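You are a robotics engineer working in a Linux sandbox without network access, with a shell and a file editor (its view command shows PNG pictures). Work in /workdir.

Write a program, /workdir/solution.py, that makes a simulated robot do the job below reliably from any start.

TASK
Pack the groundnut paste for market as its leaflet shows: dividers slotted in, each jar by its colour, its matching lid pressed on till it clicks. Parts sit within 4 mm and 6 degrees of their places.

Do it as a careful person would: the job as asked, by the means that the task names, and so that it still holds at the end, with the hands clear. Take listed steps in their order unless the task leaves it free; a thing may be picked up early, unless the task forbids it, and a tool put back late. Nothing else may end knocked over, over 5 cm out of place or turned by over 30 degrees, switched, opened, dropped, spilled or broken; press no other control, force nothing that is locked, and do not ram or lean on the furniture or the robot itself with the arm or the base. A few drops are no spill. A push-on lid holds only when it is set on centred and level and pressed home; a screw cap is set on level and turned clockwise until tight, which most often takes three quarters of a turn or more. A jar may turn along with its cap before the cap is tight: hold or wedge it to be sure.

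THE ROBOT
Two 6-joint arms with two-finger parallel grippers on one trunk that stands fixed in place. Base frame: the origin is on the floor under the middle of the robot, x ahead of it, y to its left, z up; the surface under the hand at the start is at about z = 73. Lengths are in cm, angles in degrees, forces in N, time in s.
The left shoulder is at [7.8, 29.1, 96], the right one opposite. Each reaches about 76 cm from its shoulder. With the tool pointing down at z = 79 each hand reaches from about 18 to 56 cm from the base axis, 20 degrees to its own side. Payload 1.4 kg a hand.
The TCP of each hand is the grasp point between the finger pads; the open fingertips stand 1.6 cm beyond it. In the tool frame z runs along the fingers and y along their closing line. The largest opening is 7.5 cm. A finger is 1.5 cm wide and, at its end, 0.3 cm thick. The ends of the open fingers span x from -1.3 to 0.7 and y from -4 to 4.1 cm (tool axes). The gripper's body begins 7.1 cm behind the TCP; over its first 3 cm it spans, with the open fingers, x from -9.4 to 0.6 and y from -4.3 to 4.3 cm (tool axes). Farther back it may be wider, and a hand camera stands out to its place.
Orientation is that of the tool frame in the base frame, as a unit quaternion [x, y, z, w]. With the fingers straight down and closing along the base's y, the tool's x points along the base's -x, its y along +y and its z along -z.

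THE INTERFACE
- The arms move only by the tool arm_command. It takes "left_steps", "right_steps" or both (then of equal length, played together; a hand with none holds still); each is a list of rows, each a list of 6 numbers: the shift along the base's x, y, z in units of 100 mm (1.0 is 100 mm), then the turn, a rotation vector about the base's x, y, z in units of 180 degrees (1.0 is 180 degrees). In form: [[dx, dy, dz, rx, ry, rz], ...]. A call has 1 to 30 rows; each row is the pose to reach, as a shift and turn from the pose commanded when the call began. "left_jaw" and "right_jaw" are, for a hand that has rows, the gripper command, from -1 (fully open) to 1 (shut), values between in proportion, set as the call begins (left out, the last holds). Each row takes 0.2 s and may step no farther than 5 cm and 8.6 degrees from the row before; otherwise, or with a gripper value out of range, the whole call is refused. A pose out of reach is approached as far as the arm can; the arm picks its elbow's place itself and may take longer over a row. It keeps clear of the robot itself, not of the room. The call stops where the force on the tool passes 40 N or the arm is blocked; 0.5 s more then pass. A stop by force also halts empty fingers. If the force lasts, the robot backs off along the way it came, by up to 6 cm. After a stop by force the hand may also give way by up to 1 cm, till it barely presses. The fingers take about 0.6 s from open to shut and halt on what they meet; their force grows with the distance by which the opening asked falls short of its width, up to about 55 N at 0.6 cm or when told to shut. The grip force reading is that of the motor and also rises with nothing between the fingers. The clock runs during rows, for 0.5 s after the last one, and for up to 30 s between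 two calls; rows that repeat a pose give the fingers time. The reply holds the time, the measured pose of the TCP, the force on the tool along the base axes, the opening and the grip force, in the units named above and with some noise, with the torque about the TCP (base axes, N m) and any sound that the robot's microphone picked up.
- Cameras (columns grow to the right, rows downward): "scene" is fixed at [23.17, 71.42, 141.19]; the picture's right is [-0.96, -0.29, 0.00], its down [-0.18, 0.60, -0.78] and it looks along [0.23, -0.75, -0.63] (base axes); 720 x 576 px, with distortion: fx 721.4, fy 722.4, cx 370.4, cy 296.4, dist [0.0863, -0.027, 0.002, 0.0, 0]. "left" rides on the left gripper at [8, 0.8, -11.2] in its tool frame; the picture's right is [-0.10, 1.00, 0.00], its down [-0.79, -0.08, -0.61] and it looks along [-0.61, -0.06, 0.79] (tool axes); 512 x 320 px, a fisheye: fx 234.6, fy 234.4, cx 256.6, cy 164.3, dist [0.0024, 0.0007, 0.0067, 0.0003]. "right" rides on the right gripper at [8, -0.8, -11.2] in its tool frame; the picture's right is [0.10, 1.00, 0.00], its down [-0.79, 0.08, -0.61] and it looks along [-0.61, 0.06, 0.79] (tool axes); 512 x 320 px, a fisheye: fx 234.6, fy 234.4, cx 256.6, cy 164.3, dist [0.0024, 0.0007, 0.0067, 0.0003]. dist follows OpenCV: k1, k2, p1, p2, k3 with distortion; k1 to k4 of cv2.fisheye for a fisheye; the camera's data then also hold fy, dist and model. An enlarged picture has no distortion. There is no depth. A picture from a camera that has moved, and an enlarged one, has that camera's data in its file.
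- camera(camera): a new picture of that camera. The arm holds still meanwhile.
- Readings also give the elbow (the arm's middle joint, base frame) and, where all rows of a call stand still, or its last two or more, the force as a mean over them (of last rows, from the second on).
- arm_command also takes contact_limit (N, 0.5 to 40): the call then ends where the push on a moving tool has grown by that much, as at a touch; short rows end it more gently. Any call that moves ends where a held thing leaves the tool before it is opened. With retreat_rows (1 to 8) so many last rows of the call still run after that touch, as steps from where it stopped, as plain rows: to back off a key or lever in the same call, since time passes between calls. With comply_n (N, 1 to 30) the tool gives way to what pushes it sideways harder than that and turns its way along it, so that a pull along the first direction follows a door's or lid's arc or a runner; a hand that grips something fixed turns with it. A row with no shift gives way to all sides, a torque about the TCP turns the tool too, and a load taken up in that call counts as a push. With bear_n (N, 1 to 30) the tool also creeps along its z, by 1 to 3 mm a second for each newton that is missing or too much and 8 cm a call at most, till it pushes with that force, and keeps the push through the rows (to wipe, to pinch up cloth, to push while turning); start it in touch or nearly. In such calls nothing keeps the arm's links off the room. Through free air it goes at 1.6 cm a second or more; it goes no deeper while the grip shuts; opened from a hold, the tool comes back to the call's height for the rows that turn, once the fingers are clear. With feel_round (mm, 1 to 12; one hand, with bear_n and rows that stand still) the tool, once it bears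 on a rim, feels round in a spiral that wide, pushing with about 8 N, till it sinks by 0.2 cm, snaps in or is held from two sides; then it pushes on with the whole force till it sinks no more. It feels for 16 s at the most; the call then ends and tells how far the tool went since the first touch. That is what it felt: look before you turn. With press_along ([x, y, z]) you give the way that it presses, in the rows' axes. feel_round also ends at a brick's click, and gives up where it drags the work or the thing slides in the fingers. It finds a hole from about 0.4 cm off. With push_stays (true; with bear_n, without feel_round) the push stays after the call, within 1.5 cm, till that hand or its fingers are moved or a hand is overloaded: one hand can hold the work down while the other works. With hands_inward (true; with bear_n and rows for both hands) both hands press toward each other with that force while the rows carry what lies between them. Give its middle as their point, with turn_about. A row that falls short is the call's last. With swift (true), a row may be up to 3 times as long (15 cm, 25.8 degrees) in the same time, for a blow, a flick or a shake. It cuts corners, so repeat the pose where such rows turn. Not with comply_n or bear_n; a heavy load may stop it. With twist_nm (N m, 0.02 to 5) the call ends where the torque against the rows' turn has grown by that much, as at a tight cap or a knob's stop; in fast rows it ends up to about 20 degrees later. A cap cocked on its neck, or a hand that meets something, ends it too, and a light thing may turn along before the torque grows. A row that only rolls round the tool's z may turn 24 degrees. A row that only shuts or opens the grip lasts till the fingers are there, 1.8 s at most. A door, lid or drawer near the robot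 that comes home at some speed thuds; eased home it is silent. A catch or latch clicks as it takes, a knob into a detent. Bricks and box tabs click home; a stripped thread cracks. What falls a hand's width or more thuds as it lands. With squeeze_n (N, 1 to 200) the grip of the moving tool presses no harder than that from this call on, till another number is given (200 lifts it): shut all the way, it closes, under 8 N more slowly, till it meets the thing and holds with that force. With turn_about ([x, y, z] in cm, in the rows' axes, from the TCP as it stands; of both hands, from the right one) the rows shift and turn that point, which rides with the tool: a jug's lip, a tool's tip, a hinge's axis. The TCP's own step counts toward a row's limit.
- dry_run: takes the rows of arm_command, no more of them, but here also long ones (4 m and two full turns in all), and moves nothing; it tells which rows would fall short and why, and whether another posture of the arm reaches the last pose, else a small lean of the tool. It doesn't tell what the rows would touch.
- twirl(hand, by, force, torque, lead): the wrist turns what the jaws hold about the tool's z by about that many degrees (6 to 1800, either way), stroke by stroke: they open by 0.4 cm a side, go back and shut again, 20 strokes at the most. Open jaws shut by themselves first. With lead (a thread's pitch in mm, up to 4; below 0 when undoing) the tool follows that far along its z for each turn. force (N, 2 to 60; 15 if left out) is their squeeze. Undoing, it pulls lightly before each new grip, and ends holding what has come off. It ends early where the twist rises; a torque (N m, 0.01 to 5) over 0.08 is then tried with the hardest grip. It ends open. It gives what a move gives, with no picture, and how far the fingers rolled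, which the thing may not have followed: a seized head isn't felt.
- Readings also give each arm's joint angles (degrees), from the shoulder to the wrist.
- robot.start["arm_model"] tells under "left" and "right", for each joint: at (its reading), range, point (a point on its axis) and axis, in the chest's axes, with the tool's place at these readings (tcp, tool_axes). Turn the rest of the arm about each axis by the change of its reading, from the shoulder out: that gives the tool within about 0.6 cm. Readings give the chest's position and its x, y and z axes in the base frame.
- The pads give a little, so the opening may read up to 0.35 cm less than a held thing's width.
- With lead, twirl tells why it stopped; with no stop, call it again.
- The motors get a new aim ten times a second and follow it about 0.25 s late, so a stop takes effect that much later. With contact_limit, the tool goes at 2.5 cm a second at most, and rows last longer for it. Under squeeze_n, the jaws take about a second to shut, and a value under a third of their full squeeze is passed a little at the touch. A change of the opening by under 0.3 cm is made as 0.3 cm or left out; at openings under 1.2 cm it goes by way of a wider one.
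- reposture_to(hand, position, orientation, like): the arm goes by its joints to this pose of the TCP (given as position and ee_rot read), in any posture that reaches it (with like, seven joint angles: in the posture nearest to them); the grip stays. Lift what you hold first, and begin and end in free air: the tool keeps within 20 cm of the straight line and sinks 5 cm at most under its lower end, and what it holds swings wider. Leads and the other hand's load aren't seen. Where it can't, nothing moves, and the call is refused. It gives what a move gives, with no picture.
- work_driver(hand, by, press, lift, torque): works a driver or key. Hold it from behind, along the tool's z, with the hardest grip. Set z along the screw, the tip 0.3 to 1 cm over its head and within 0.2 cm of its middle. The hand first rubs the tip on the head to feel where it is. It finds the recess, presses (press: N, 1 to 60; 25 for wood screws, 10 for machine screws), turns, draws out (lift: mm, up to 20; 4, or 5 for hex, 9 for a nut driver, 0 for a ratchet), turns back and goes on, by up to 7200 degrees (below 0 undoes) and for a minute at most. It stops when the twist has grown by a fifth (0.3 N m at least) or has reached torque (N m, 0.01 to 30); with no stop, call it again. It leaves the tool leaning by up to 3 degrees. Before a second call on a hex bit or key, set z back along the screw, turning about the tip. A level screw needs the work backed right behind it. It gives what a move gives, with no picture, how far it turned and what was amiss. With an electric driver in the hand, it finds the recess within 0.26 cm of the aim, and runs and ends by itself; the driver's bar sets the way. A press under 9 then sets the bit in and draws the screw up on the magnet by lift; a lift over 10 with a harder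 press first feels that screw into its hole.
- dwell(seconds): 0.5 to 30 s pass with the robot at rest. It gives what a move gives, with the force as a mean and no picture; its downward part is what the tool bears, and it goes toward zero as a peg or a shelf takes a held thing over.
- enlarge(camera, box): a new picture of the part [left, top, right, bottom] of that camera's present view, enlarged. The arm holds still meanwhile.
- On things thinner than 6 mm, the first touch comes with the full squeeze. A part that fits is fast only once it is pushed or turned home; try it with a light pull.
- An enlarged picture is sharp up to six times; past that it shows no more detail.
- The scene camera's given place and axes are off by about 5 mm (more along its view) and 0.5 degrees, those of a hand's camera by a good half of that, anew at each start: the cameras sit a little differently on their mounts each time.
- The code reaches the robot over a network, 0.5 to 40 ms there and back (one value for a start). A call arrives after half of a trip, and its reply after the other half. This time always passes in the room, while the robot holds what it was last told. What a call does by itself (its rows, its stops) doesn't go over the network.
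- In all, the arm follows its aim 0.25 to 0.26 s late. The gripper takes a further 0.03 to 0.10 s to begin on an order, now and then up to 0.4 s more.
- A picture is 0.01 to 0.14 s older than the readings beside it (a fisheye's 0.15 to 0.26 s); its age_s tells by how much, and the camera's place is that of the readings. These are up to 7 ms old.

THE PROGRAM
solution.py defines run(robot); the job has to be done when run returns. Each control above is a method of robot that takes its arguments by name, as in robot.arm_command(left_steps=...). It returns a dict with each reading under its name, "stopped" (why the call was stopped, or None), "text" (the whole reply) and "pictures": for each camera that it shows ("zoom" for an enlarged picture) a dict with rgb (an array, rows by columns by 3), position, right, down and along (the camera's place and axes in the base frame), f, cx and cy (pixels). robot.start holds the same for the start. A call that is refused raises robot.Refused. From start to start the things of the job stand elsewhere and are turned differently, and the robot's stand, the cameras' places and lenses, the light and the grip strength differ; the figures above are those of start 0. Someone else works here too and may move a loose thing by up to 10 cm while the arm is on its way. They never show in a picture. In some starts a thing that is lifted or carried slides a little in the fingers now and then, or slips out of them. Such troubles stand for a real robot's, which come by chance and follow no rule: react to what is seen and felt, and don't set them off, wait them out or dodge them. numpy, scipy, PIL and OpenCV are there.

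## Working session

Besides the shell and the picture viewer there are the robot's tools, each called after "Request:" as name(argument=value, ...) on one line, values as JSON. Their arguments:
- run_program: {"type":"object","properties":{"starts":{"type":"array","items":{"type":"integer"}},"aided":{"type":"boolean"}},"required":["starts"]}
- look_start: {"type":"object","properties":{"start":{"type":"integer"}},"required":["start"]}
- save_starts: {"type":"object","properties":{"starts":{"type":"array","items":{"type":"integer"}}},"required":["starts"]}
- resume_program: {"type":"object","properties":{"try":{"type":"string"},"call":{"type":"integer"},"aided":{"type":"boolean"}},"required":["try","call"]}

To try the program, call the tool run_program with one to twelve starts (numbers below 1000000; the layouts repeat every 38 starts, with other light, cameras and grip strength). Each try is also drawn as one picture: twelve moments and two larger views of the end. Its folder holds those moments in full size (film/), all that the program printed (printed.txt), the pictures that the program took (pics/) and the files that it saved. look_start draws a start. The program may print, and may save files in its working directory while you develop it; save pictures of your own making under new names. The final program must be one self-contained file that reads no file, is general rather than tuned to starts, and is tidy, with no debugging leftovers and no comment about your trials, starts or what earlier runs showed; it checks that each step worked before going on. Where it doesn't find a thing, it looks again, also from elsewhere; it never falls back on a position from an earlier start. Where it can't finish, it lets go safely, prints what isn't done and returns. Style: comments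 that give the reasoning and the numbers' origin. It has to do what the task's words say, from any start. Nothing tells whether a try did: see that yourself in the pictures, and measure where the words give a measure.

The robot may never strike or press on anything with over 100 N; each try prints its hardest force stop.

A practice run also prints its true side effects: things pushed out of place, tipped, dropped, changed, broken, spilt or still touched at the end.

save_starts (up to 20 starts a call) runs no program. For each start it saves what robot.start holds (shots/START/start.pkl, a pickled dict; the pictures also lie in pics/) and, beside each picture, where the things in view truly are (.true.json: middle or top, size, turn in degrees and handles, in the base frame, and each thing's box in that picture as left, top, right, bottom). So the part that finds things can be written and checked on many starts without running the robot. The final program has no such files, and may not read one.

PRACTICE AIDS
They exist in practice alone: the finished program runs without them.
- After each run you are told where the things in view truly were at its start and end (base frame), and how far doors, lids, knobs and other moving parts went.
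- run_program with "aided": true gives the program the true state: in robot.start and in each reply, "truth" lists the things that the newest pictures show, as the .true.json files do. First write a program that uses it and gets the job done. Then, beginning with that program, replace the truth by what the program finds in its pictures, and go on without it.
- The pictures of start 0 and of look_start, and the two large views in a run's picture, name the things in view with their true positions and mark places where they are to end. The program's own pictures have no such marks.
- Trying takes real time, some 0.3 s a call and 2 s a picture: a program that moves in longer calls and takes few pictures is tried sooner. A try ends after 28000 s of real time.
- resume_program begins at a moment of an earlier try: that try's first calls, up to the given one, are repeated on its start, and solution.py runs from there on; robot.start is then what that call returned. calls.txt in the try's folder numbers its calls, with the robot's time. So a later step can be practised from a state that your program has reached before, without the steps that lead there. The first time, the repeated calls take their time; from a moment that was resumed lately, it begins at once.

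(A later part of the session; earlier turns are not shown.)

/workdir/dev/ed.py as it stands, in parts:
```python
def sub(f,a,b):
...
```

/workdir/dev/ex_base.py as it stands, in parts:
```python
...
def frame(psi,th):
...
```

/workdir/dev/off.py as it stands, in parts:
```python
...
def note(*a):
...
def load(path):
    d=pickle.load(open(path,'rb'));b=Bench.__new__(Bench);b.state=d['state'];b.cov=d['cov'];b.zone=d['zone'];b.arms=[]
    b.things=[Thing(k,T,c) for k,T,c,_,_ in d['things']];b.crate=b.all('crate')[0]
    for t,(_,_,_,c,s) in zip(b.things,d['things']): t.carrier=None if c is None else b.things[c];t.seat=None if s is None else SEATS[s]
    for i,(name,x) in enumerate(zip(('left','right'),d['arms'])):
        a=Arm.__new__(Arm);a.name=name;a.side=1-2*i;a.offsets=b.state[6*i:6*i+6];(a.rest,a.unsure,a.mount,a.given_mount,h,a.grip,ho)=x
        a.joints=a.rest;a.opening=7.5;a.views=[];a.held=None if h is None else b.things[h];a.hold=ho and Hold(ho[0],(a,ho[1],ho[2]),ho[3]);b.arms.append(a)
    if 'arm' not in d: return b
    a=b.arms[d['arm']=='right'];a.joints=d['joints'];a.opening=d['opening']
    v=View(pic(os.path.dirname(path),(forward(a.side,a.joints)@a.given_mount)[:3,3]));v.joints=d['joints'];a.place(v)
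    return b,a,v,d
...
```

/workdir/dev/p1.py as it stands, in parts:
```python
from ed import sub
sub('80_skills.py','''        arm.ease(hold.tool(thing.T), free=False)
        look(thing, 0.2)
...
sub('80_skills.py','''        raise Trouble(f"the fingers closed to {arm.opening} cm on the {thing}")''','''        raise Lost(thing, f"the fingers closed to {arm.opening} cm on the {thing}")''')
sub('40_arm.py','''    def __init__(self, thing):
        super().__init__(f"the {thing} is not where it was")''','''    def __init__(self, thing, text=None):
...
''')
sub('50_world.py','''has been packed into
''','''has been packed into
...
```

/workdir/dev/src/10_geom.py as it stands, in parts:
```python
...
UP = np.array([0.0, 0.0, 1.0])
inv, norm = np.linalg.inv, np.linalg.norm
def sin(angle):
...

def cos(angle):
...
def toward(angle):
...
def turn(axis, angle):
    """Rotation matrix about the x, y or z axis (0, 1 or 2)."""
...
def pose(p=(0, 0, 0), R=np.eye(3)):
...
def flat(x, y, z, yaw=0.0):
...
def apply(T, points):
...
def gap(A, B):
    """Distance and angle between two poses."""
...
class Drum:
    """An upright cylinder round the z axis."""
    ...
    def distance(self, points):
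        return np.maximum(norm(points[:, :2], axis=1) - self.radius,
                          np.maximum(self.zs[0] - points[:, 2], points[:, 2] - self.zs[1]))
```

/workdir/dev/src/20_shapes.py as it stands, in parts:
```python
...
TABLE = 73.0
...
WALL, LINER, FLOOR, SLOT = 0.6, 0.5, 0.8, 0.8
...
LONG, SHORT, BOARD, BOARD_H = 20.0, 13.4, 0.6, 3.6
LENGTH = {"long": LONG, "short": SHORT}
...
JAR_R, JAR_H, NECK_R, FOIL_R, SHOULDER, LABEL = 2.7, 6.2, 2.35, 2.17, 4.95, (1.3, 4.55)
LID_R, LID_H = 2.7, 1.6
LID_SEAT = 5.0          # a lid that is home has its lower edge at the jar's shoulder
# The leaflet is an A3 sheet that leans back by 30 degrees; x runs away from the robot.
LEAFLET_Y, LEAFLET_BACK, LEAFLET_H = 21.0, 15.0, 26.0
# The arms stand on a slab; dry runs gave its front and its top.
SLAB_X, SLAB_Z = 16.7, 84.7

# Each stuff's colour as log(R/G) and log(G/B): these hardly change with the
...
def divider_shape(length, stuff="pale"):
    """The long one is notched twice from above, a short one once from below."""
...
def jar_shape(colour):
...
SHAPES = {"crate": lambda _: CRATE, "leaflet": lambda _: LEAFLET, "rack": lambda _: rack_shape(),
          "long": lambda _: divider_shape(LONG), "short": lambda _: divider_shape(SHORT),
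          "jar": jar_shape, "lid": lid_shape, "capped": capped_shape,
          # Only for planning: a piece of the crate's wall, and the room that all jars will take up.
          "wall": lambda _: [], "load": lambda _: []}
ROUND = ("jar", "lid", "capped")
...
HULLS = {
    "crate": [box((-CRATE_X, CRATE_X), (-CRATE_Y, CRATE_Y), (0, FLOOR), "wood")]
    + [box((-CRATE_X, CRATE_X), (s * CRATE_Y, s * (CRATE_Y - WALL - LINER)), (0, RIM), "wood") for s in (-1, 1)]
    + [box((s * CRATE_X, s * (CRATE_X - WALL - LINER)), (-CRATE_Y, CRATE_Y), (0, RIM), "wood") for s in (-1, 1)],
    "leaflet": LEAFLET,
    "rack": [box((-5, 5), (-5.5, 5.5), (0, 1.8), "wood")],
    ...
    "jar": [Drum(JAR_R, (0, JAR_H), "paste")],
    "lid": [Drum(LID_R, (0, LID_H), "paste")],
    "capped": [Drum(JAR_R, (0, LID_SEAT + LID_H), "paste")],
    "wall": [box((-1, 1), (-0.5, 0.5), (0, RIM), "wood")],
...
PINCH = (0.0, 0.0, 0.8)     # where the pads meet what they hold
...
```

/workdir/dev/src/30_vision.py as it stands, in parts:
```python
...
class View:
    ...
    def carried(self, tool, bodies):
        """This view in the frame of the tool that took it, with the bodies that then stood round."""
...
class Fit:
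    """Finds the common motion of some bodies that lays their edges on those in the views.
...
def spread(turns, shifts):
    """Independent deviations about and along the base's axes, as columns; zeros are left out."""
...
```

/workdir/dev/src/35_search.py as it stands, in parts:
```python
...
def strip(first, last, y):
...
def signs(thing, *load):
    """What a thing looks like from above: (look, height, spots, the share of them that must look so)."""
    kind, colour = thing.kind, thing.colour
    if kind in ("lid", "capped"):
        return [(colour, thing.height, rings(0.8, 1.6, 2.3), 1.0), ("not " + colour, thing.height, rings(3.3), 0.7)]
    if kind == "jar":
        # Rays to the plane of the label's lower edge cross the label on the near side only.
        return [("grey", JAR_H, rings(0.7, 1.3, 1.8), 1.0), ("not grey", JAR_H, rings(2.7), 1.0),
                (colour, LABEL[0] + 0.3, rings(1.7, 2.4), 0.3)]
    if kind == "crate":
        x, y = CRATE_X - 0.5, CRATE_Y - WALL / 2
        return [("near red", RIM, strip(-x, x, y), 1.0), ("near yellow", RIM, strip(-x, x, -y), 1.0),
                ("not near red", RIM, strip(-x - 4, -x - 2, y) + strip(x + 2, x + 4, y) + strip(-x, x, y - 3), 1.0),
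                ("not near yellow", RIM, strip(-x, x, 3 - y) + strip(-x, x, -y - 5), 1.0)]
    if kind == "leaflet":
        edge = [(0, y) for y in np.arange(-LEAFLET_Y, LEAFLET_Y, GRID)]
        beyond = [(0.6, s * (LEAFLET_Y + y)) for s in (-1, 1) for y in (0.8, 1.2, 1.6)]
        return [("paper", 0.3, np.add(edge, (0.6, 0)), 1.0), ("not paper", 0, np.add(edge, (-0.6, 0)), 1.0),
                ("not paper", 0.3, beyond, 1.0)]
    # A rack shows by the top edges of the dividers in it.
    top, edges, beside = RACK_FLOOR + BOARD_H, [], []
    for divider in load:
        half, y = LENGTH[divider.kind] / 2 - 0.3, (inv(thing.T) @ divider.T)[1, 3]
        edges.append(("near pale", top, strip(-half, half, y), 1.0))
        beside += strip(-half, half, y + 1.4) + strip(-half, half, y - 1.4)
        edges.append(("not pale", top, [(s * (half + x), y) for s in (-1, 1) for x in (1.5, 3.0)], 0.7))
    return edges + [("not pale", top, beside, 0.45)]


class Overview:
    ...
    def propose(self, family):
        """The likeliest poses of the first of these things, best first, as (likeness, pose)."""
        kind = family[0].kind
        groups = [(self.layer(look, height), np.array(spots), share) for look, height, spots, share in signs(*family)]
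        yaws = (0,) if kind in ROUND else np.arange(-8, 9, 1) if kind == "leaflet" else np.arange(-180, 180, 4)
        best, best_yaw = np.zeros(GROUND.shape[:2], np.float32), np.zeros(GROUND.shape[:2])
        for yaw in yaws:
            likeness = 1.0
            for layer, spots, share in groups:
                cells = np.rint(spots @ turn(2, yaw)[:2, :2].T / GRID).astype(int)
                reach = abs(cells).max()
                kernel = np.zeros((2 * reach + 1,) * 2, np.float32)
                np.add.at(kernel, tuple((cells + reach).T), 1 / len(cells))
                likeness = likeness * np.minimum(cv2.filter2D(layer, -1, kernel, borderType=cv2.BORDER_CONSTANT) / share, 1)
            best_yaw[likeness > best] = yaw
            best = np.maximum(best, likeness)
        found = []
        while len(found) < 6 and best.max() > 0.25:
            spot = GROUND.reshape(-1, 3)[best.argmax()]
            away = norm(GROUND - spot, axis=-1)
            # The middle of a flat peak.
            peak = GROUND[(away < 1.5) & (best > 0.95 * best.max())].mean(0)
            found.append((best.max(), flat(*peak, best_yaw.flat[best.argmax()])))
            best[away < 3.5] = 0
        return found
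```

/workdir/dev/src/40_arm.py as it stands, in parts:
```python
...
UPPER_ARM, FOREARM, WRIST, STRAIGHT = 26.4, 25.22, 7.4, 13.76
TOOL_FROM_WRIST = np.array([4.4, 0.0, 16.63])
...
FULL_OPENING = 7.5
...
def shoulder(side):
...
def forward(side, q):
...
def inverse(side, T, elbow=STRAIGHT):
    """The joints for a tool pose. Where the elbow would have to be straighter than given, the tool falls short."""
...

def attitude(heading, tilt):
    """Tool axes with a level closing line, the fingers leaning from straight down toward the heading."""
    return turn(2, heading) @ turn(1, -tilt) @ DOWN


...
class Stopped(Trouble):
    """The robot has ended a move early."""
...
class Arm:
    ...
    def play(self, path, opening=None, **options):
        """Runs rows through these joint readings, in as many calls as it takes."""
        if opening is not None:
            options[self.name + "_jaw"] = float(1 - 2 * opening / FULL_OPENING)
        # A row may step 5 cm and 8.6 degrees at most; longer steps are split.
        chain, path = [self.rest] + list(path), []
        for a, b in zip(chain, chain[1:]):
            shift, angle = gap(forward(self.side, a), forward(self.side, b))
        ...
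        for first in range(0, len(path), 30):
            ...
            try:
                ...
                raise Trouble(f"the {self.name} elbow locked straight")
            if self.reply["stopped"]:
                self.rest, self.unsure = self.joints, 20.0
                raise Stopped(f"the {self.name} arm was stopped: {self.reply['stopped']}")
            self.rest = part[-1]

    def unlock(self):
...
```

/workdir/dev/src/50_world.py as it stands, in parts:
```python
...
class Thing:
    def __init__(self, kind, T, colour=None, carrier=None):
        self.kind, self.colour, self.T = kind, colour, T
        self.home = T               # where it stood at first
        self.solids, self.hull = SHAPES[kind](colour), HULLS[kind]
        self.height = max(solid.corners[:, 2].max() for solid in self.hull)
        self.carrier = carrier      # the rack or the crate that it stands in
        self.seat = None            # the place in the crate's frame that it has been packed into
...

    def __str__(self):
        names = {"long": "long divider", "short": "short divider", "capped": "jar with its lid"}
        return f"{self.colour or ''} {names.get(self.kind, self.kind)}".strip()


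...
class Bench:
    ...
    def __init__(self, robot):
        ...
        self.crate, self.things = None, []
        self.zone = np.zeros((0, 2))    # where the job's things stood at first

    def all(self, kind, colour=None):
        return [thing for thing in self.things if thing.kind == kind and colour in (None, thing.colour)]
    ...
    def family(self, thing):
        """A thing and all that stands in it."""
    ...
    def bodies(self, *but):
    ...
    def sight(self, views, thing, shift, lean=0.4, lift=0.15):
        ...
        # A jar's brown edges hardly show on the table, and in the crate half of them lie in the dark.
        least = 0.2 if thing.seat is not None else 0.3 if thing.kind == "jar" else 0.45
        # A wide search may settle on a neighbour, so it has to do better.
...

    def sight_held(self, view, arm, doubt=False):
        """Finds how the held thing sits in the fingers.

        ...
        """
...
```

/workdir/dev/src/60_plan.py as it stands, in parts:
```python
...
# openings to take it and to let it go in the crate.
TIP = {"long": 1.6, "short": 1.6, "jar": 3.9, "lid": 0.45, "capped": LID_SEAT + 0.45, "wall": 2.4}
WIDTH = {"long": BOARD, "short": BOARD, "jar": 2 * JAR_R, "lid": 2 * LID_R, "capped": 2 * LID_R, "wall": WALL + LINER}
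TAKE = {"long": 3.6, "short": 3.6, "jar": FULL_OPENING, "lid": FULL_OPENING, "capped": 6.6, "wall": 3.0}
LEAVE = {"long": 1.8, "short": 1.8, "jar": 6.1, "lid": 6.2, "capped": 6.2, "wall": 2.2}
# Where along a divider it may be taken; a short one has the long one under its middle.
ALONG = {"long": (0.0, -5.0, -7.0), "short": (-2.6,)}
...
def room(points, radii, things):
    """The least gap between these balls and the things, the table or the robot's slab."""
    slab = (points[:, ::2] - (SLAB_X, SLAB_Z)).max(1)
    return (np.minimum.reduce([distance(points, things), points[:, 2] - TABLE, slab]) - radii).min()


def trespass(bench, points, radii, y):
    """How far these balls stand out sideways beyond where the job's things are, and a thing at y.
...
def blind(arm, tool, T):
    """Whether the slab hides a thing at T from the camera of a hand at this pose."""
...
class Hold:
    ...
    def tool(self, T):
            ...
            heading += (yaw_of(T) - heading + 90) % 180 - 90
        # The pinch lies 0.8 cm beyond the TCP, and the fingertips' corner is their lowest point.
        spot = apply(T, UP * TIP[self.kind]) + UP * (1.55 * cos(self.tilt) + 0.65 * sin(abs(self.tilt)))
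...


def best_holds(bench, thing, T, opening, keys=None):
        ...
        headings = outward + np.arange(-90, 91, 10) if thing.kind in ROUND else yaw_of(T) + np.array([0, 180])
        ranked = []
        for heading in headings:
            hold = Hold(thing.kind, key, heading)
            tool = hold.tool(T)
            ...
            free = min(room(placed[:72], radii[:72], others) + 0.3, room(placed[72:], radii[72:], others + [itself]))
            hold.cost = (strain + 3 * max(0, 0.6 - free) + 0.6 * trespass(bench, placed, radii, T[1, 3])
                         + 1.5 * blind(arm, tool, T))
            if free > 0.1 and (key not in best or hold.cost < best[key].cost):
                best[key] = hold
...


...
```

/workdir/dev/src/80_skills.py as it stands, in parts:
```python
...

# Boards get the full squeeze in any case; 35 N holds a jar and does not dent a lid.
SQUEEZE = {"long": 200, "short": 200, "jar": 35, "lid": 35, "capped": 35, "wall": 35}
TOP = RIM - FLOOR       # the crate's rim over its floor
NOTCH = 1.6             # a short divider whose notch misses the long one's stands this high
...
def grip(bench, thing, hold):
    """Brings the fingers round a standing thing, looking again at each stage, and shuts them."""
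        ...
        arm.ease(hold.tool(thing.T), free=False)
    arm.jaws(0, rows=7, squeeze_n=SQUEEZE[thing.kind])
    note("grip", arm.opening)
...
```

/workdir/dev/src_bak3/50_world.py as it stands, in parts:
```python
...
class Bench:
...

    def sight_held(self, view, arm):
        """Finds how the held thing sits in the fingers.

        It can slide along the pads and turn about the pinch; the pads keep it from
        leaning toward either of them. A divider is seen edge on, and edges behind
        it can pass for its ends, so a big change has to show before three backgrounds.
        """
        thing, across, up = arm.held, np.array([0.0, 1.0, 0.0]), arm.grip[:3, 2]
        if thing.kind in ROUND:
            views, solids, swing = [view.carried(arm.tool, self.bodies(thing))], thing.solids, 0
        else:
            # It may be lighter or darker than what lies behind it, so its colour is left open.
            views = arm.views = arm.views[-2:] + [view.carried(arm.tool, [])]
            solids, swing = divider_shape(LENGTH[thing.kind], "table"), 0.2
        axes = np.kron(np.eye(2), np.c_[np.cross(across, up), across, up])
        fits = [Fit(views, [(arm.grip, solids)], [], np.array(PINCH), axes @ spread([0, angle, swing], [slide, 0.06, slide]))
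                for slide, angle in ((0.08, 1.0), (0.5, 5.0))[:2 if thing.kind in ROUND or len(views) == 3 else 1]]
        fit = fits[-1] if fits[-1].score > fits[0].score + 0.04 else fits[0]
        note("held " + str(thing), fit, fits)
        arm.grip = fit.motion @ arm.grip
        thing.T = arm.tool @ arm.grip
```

View /workdir/dev/v/a.png

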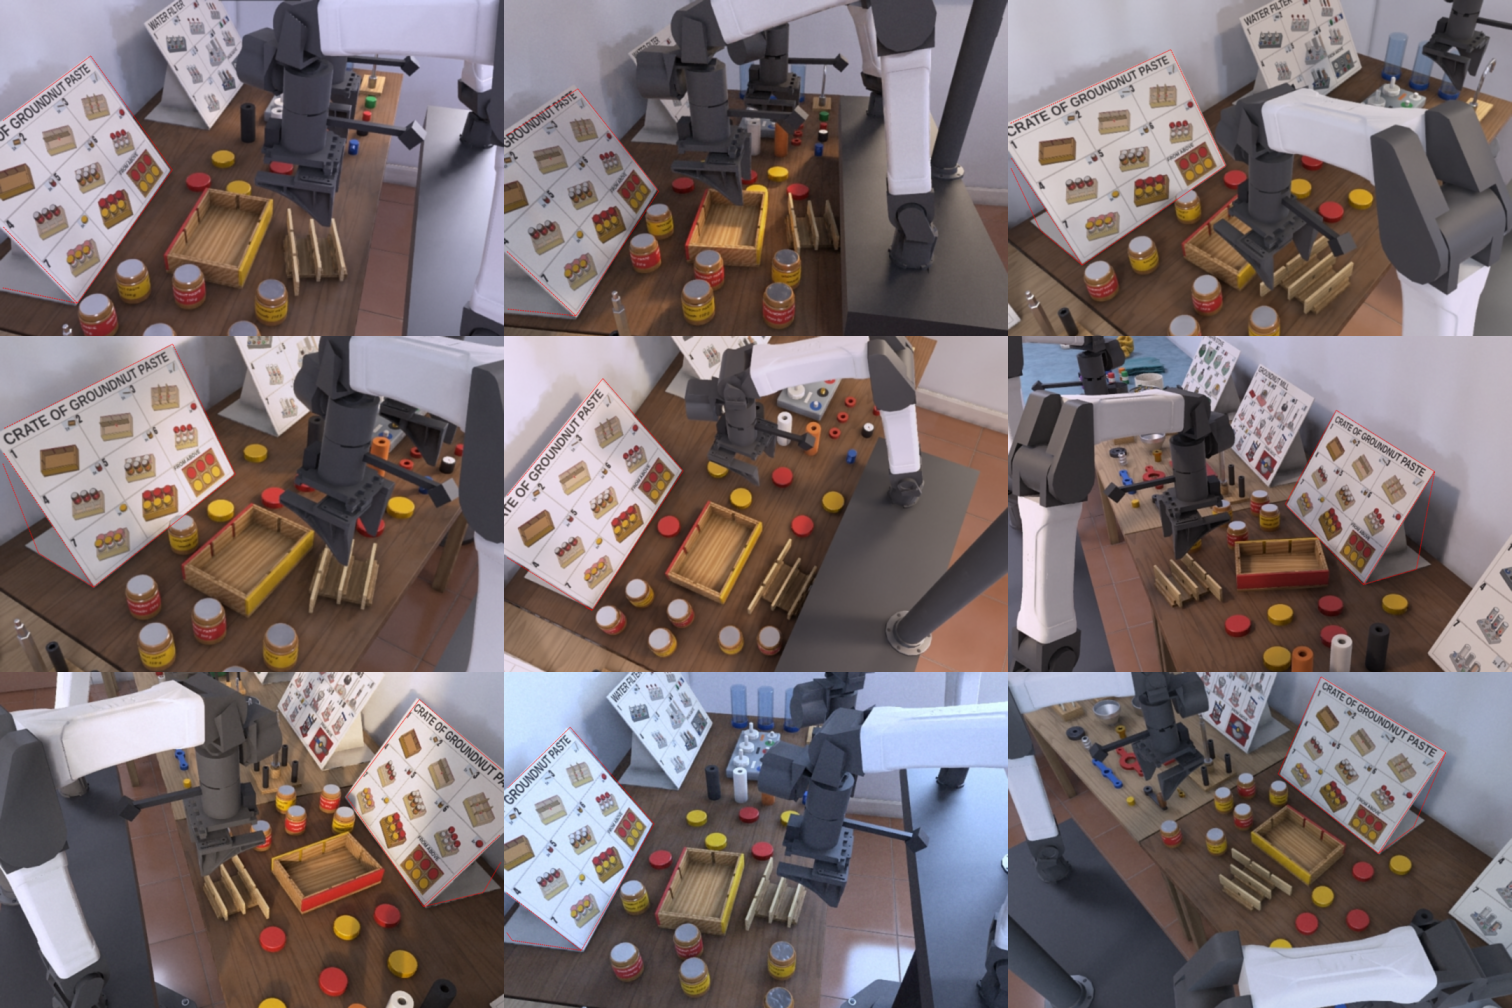

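```bash
cd /workdir/dev; cp -r src src_bak6; cat > t_ed.py <<'E'
from ed import sub
# ---- geometry
sub('10_geom.py','''                          np.maximum(self.zs[0] - points[:, 2], points[:, 2] - self.zs[1]))
''','''                          np.maximum(self.zs[0] - points[:, 2], points[:, 2] - self.zs[1]))


class Placed:
    """A solid in another pose, all in the stuff of its top."""

    def __init__(self, T, solid):
        self.T, self.solid, self.corners = T, solid, apply(T, solid.corners)
        self.stuff = self.top = solid.top

    def edges(self, eye):
        points, *directions, bevel = self.solid.edges(apply(inv(self.T), eye))
        return apply(self.T, points), *(direction @ self.T[:3, :3].T for direction in directions), bevel

    def hit(self, eye, rays):
        far, normal = self.solid.hit(apply(inv(self.T), eye), rays @ self.T[:3, :3])
        return far, normal @ self.T[:3, :3].T

    def distance(self, points):
        return self.solid.distance(apply(inv(self.T), points))
''')
sub('20_shapes.py','''LID_R, LID_H = 2.7, 1.6
''','''LID_R, LID_H = 2.7, 1.6
# A fallen jar: x runs toward its mouth, z up from what it lies on. This is the jar's own frame in that one.
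LYING = pose((-JAR_H / 2, 0, JAR_R), turn(1, 90))
''')
sub('20_shapes.py','''# The arms stand on a slab; dry runs gave its front and its top.
SLAB_X, SLAB_Z = 16.7, 84.7
''','''# The arms stand on a slab; dry runs gave its front and its top, and how wide a berth a shoulder needs.
SLAB_X, SLAB_Z, SHOULDER_R = 16.7, 84.7, 7.0
''')
sub('20_shapes.py','''"capped": capped_shape,
''','''"capped": capped_shape,
          "fallen": lambda colour: [Placed(LYING, solid) for solid in jar_shape(colour)],
''')
sub('20_shapes.py','''    "lid": [Drum(LID_R, (0, LID_H), "paste")],
''','''    "fallen": [Placed(LYING, Drum(JAR_R, (0, JAR_H), "paste"))],
    "lid": [Drum(LID_R, (0, LID_H), "paste")],
''')
# ---- search
sub('35_search.py','''    if kind == "crate":
''','''    if kind == "fallen":
        # The upper side of its label, which is lettered, between the paste at both ends.
        top, across = thing.T[2, 3] - TABLE + 2 * JAR_R - 0.3, np.linspace(-1.6, 1.6, 5)
        return [(colour, top, [spot for y in across for spot in strip(-1.2, 1.2, y)], 0.8),
                ("not " + colour, top, [(x, y / 2) for x in (-2.8, 2.8) for y in across], 0.9)]
    if kind == "crate":
''')
sub('35_search.py','''        yaws = (0,) if kind in ROUND else np.arange(-8, 9, 1) if kind == "leaflet" else np.arange(-180, 180, 4)
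''','''        yaws = {"leaflet": range(-8, 9), "fallen": range(0, 180, 10)}.get(kind, (0,) if kind in ROUND else range(-180, 180, 4))
''')
sub('35_search.py','''            found.append((best.max(), flat(*peak, best_yaw.flat[best.argmax()])))
''','''            found.append((best.max(), flat(*peak[:2], family[0].T[2, 3], best_yaw.flat[best.argmax()])))
''')
# ---- arm
sub('40_arm.py','''            if self.reply["stopped"]:
                self.rest, self.unsure = self.joints, 20.0
                raise Stopped(f"the {self.name} arm was stopped: {self.reply['stopped']}")
            self.rest = part[-1]
''','''            # A row that would meet the robot's own body ends the call too, which does no harm near its goal.
            if self.reply["stopped"] or "out of reach" in self.reply["text"]:
                self.rest, self.unsure = self.joints, 20.0
                if self.reply["stopped"] or gap(self.tool, forward(self.side, path[-1] + self.offsets))[0] > 1:
                    raise Stopped(f"the {self.name} arm was stopped: {self.reply['stopped'] or 'out of reach'}")
                return
            self.rest = part[-1]
''')
sub('40_arm.py','''def attitude(heading, tilt):''','''def limbs(side, T):
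    """Points along an arm whose tool is at T: from the shoulder by elbow and wrist to the tool, and back to the camera."""
    swing, lift = inverse(side, T)[:2]
    chain = [shoulder(side), shoulder(side) + UPPER_ARM * (sin(lift) * toward(swing) + cos(lift) * UP),
             *apply(T, [-TOOL_FROM_WRIST, (0, 0, 0), (8, 0, -11.2)])]
    return np.vstack([np.linspace(a, b, 6) for a, b in zip(chain, chain[1:])])


def attitude(heading, tilt):''')
# ---- world
sub('50_world.py','''        self.kind, self.colour, self.T = kind, colour, T
        self.home = T               # where it stood at first
        self.solids, self.hull = SHAPES[kind](colour), HULLS[kind]
        self.height = max(solid.corners[:, 2].max() for solid in self.hull)
''','''        self.colour = colour
        self.become(kind, T)
        self.home = T               # where it stood at first
''')
sub('50_world.py','''    def __str__(self):
        names = {"long": "long divider", "short": "short divider", "capped": "jar with its lid"}
''','''    def become(self, kind, T):
        self.kind, self.T, self.solids, self.hull = kind, T, SHAPES[kind](self.colour), HULLS[kind]
        self.height = max(solid.corners[:, 2].max() for solid in self.hull)

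    def __str__(self):
        names = {"long": "long divider", "short": "short divider", "capped": "jar with its lid", "fallen": "jar on its side"}
''')
sub('50_world.py','''        self.zone = np.zeros((0, 2))    # where the job's things stood at first
''','''        self.zone = np.zeros((0, 2))    # where the job's things stood at first
        self.failures = []              # the tool poses of grasps that went wrong
''')
sub('50_world.py','''0.3 if thing.kind == "jar" else 0.45''','''0.3 if thing.kind in ("jar", "fallen") else 0.45''')
s=open('src/50_world.py').read()
s=s[:s.index('    def sight_held(')]+'''    def sight_held(self, view, arm):
        """Follows how the held thing sits in the fingers. Gives how well this view shows it there."""
        if arm.held.kind in ROUND:
            return fit_grip(arm, [view.carried(arm.tool, self.bodies(arm.held))], (0.08, 0.5))
        # A divider is seen edge on, and edges behind it can pass for its ends. So only small
        # changes are sought, and they have to show before three backgrounds.
        arm.views = arm.views[-2:] + [view.carried(arm.tool, [])]
        fit_grip(arm, arm.views, (0.08,))
        return grip_fit(arm, arm.views[-1:], 0.08).score


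def grip_fit(arm, views, slide):
    """Fits the held thing to views in the tool's frame.

    It can slide along the pads and turn about the pinch; the pads keep it from leaning toward either of them.
    """
    thing, across, up = arm.held, np.array([0.0, 1.0, 0.0]), arm.grip[:3, 2]
    # A divider may be lighter or darker than what lies behind it, so its colour is left open.
    solids, swing = (thing.solids, 0) if thing.kind in ROUND else (divider_shape(LENGTH[thing.kind], "table"), 0.2)
    axes = np.kron(np.eye(2), np.c_[np.cross(across, up), across, up])
    return Fit(views, [(arm.grip, solids)], [], np.array(PINCH), axes @ spread([0, 0.2 + 10 * slide, swing], [slide, 0.06, slide]))


def fit_grip(arm, views, slides):
    """Takes over the narrowest of these fits, unless a wider one is clearly better. Gives its score."""
    fits = [grip_fit(arm, views, slide) for slide in slides]
    fit = max(fits, key=lambda fit: fit.score - 0.04 * fits.index(fit))
    note("held " + str(arm.held), fit, fits)
    arm.grip = fit.motion @ arm.grip
    arm.held.T = arm.tool @ arm.grip
    return fit.score
'''
open('src/50_world.py','w').write(s)
# ---- plan
sub('60_plan.py','''TIP = {"long": 1.6, "short": 1.6, "jar": 3.9, "lid": 0.45, "capped": LID_SEAT + 0.45, "wall": 2.4}
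WIDTH = {"long": BOARD, "short": BOARD, "jar": 2 * JAR_R, "lid": 2 * LID_R, "capped": 2 * LID_R, "wall": WALL + LINER}
TAKE = {"long": 3.6, "short": 3.6, "jar": FULL_OPENING, "lid": FULL_OPENING, "capped": 6.6, "wall": 3.0}
LEAVE = {"long": 1.8, "short": 1.8, "jar": 6.1, "lid": 6.2, "capped": 6.2, "wall": 2.2}
''','''TIP, WIDTH, TAKE, LEAVE = ({kind: numbers[i] for kind, numbers in {
    "long": (1.6, BOARD, 3.6, 1.8),
    "short": (1.6, BOARD, 3.6, 1.8),
    "jar": (3.9, 2 * JAR_R, FULL_OPENING, 6.1),
    "fallen": (1.4, 2 * JAR_R, FULL_OPENING, FULL_OPENING),
    "lid": (0.45, 2 * LID_R, FULL_OPENING, 6.2),
    "capped": (LID_SEAT + 0.45, 2 * LID_R, 6.6, 6.2),
    "wall": (2.4, WALL + LINER, 3.0, 2.2),
}.items()} for i in range(4))
''')
sub('60_plan.py','''    """The least gap between these balls and the things, the table or the robot's slab."""
    slab = (points[:, ::2] - (SLAB_X, SLAB_Z)).max(1)
    return (np.minimum.reduce([distance(points, things), points[:, 2] - TABLE, slab]) - radii).min()
''','''    """The least gap between these balls and the things, the table, the robot's slab or its shoulders."""
    slab = (points[:, ::2] - (SLAB_X, SLAB_Z)).max(1)
    shoulders = norm(abs(points[:, :2]) - shoulder(1)[:2], axis=1) - SHOULDER_R
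    return (np.minimum.reduce([distance(points, things), points[:, 2] - TABLE, slab, shoulders]) - radii).min()
''')
sub('60_plan.py','''        # The pinch lies 0.8 cm beyond''','''        # A lying jar is pinched under its shoulder, and `along` shifts the fingers across it.
        if self.kind == "fallen":
            R = attitude(heading, self.tilt)
            return pose(apply(T, (1.1, self.along, JAR_R - 0.3)) - R @ PINCH, R)
        # The pinch lies 0.8 cm beyond''')
sub('60_plan.py','''        ranked = []
        for heading in headings:
''','''        if thing.kind == "fallen":
            # The fingers have to lean toward its bottom.
            headings = [headings[int(tilt > 0)]]
        ranked = []
        for heading in headings:
''')
sub('60_plan.py','''            hold.cost = (strain + 3 * max(0, 0.6 - free) + 0.6 * trespass(bench, placed, radii, T[1, 3])
                         + 1.5 * blind(arm, tool, T))
''','''            failed = sum(norm(apply(other, points) - placed, axis=1).max() < 5 for other in bench.failures)
            hold.cost = (strain + 3 * max(0, 0.6 - free) + 0.6 * trespass(bench, placed, radii, T[1, 3])
                         + 1.5 * (blind(arm, tool, T) + failed))
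''')
sub('80_skills.py','''# Boards get the full squeeze in any case; 35 N holds a jar and does not dent a lid.
SQUEEZE = {"long": 200, "short": 200, "jar": 35, "lid": 35, "capped": 35, "wall": 35}
''','''# Dividers get the full squeeze in any case; 35 N holds a jar and does not dent a lid.
SQUEEZE, FULL_SQUEEZE = 35, 200
''')
sub('80_skills.py','''squeeze_n=SQUEEZE[thing.kind])''','''squeeze_n=FULL_SQUEEZE if thing.kind in LENGTH else SQUEEZE)''')
E
python3 t_ed.py; sed -i 's/b.arms=\[\]$/b.arms=[];b.failures=[]/' off.py; grep -n failures off.py | wc -l; grep -n "Thing(kind, None" src/*.py
```

```text
1
src/90_job.py:128:    raise Trouble(f"the step of the {Thing(kind, None, colour)}s")
src/90_job.py:151:        print(f"Gave up on {trouble}. Not done:", ", ".join(f"{Thing(kind, None, colour)}s" for kind, colour, _ in left))
```

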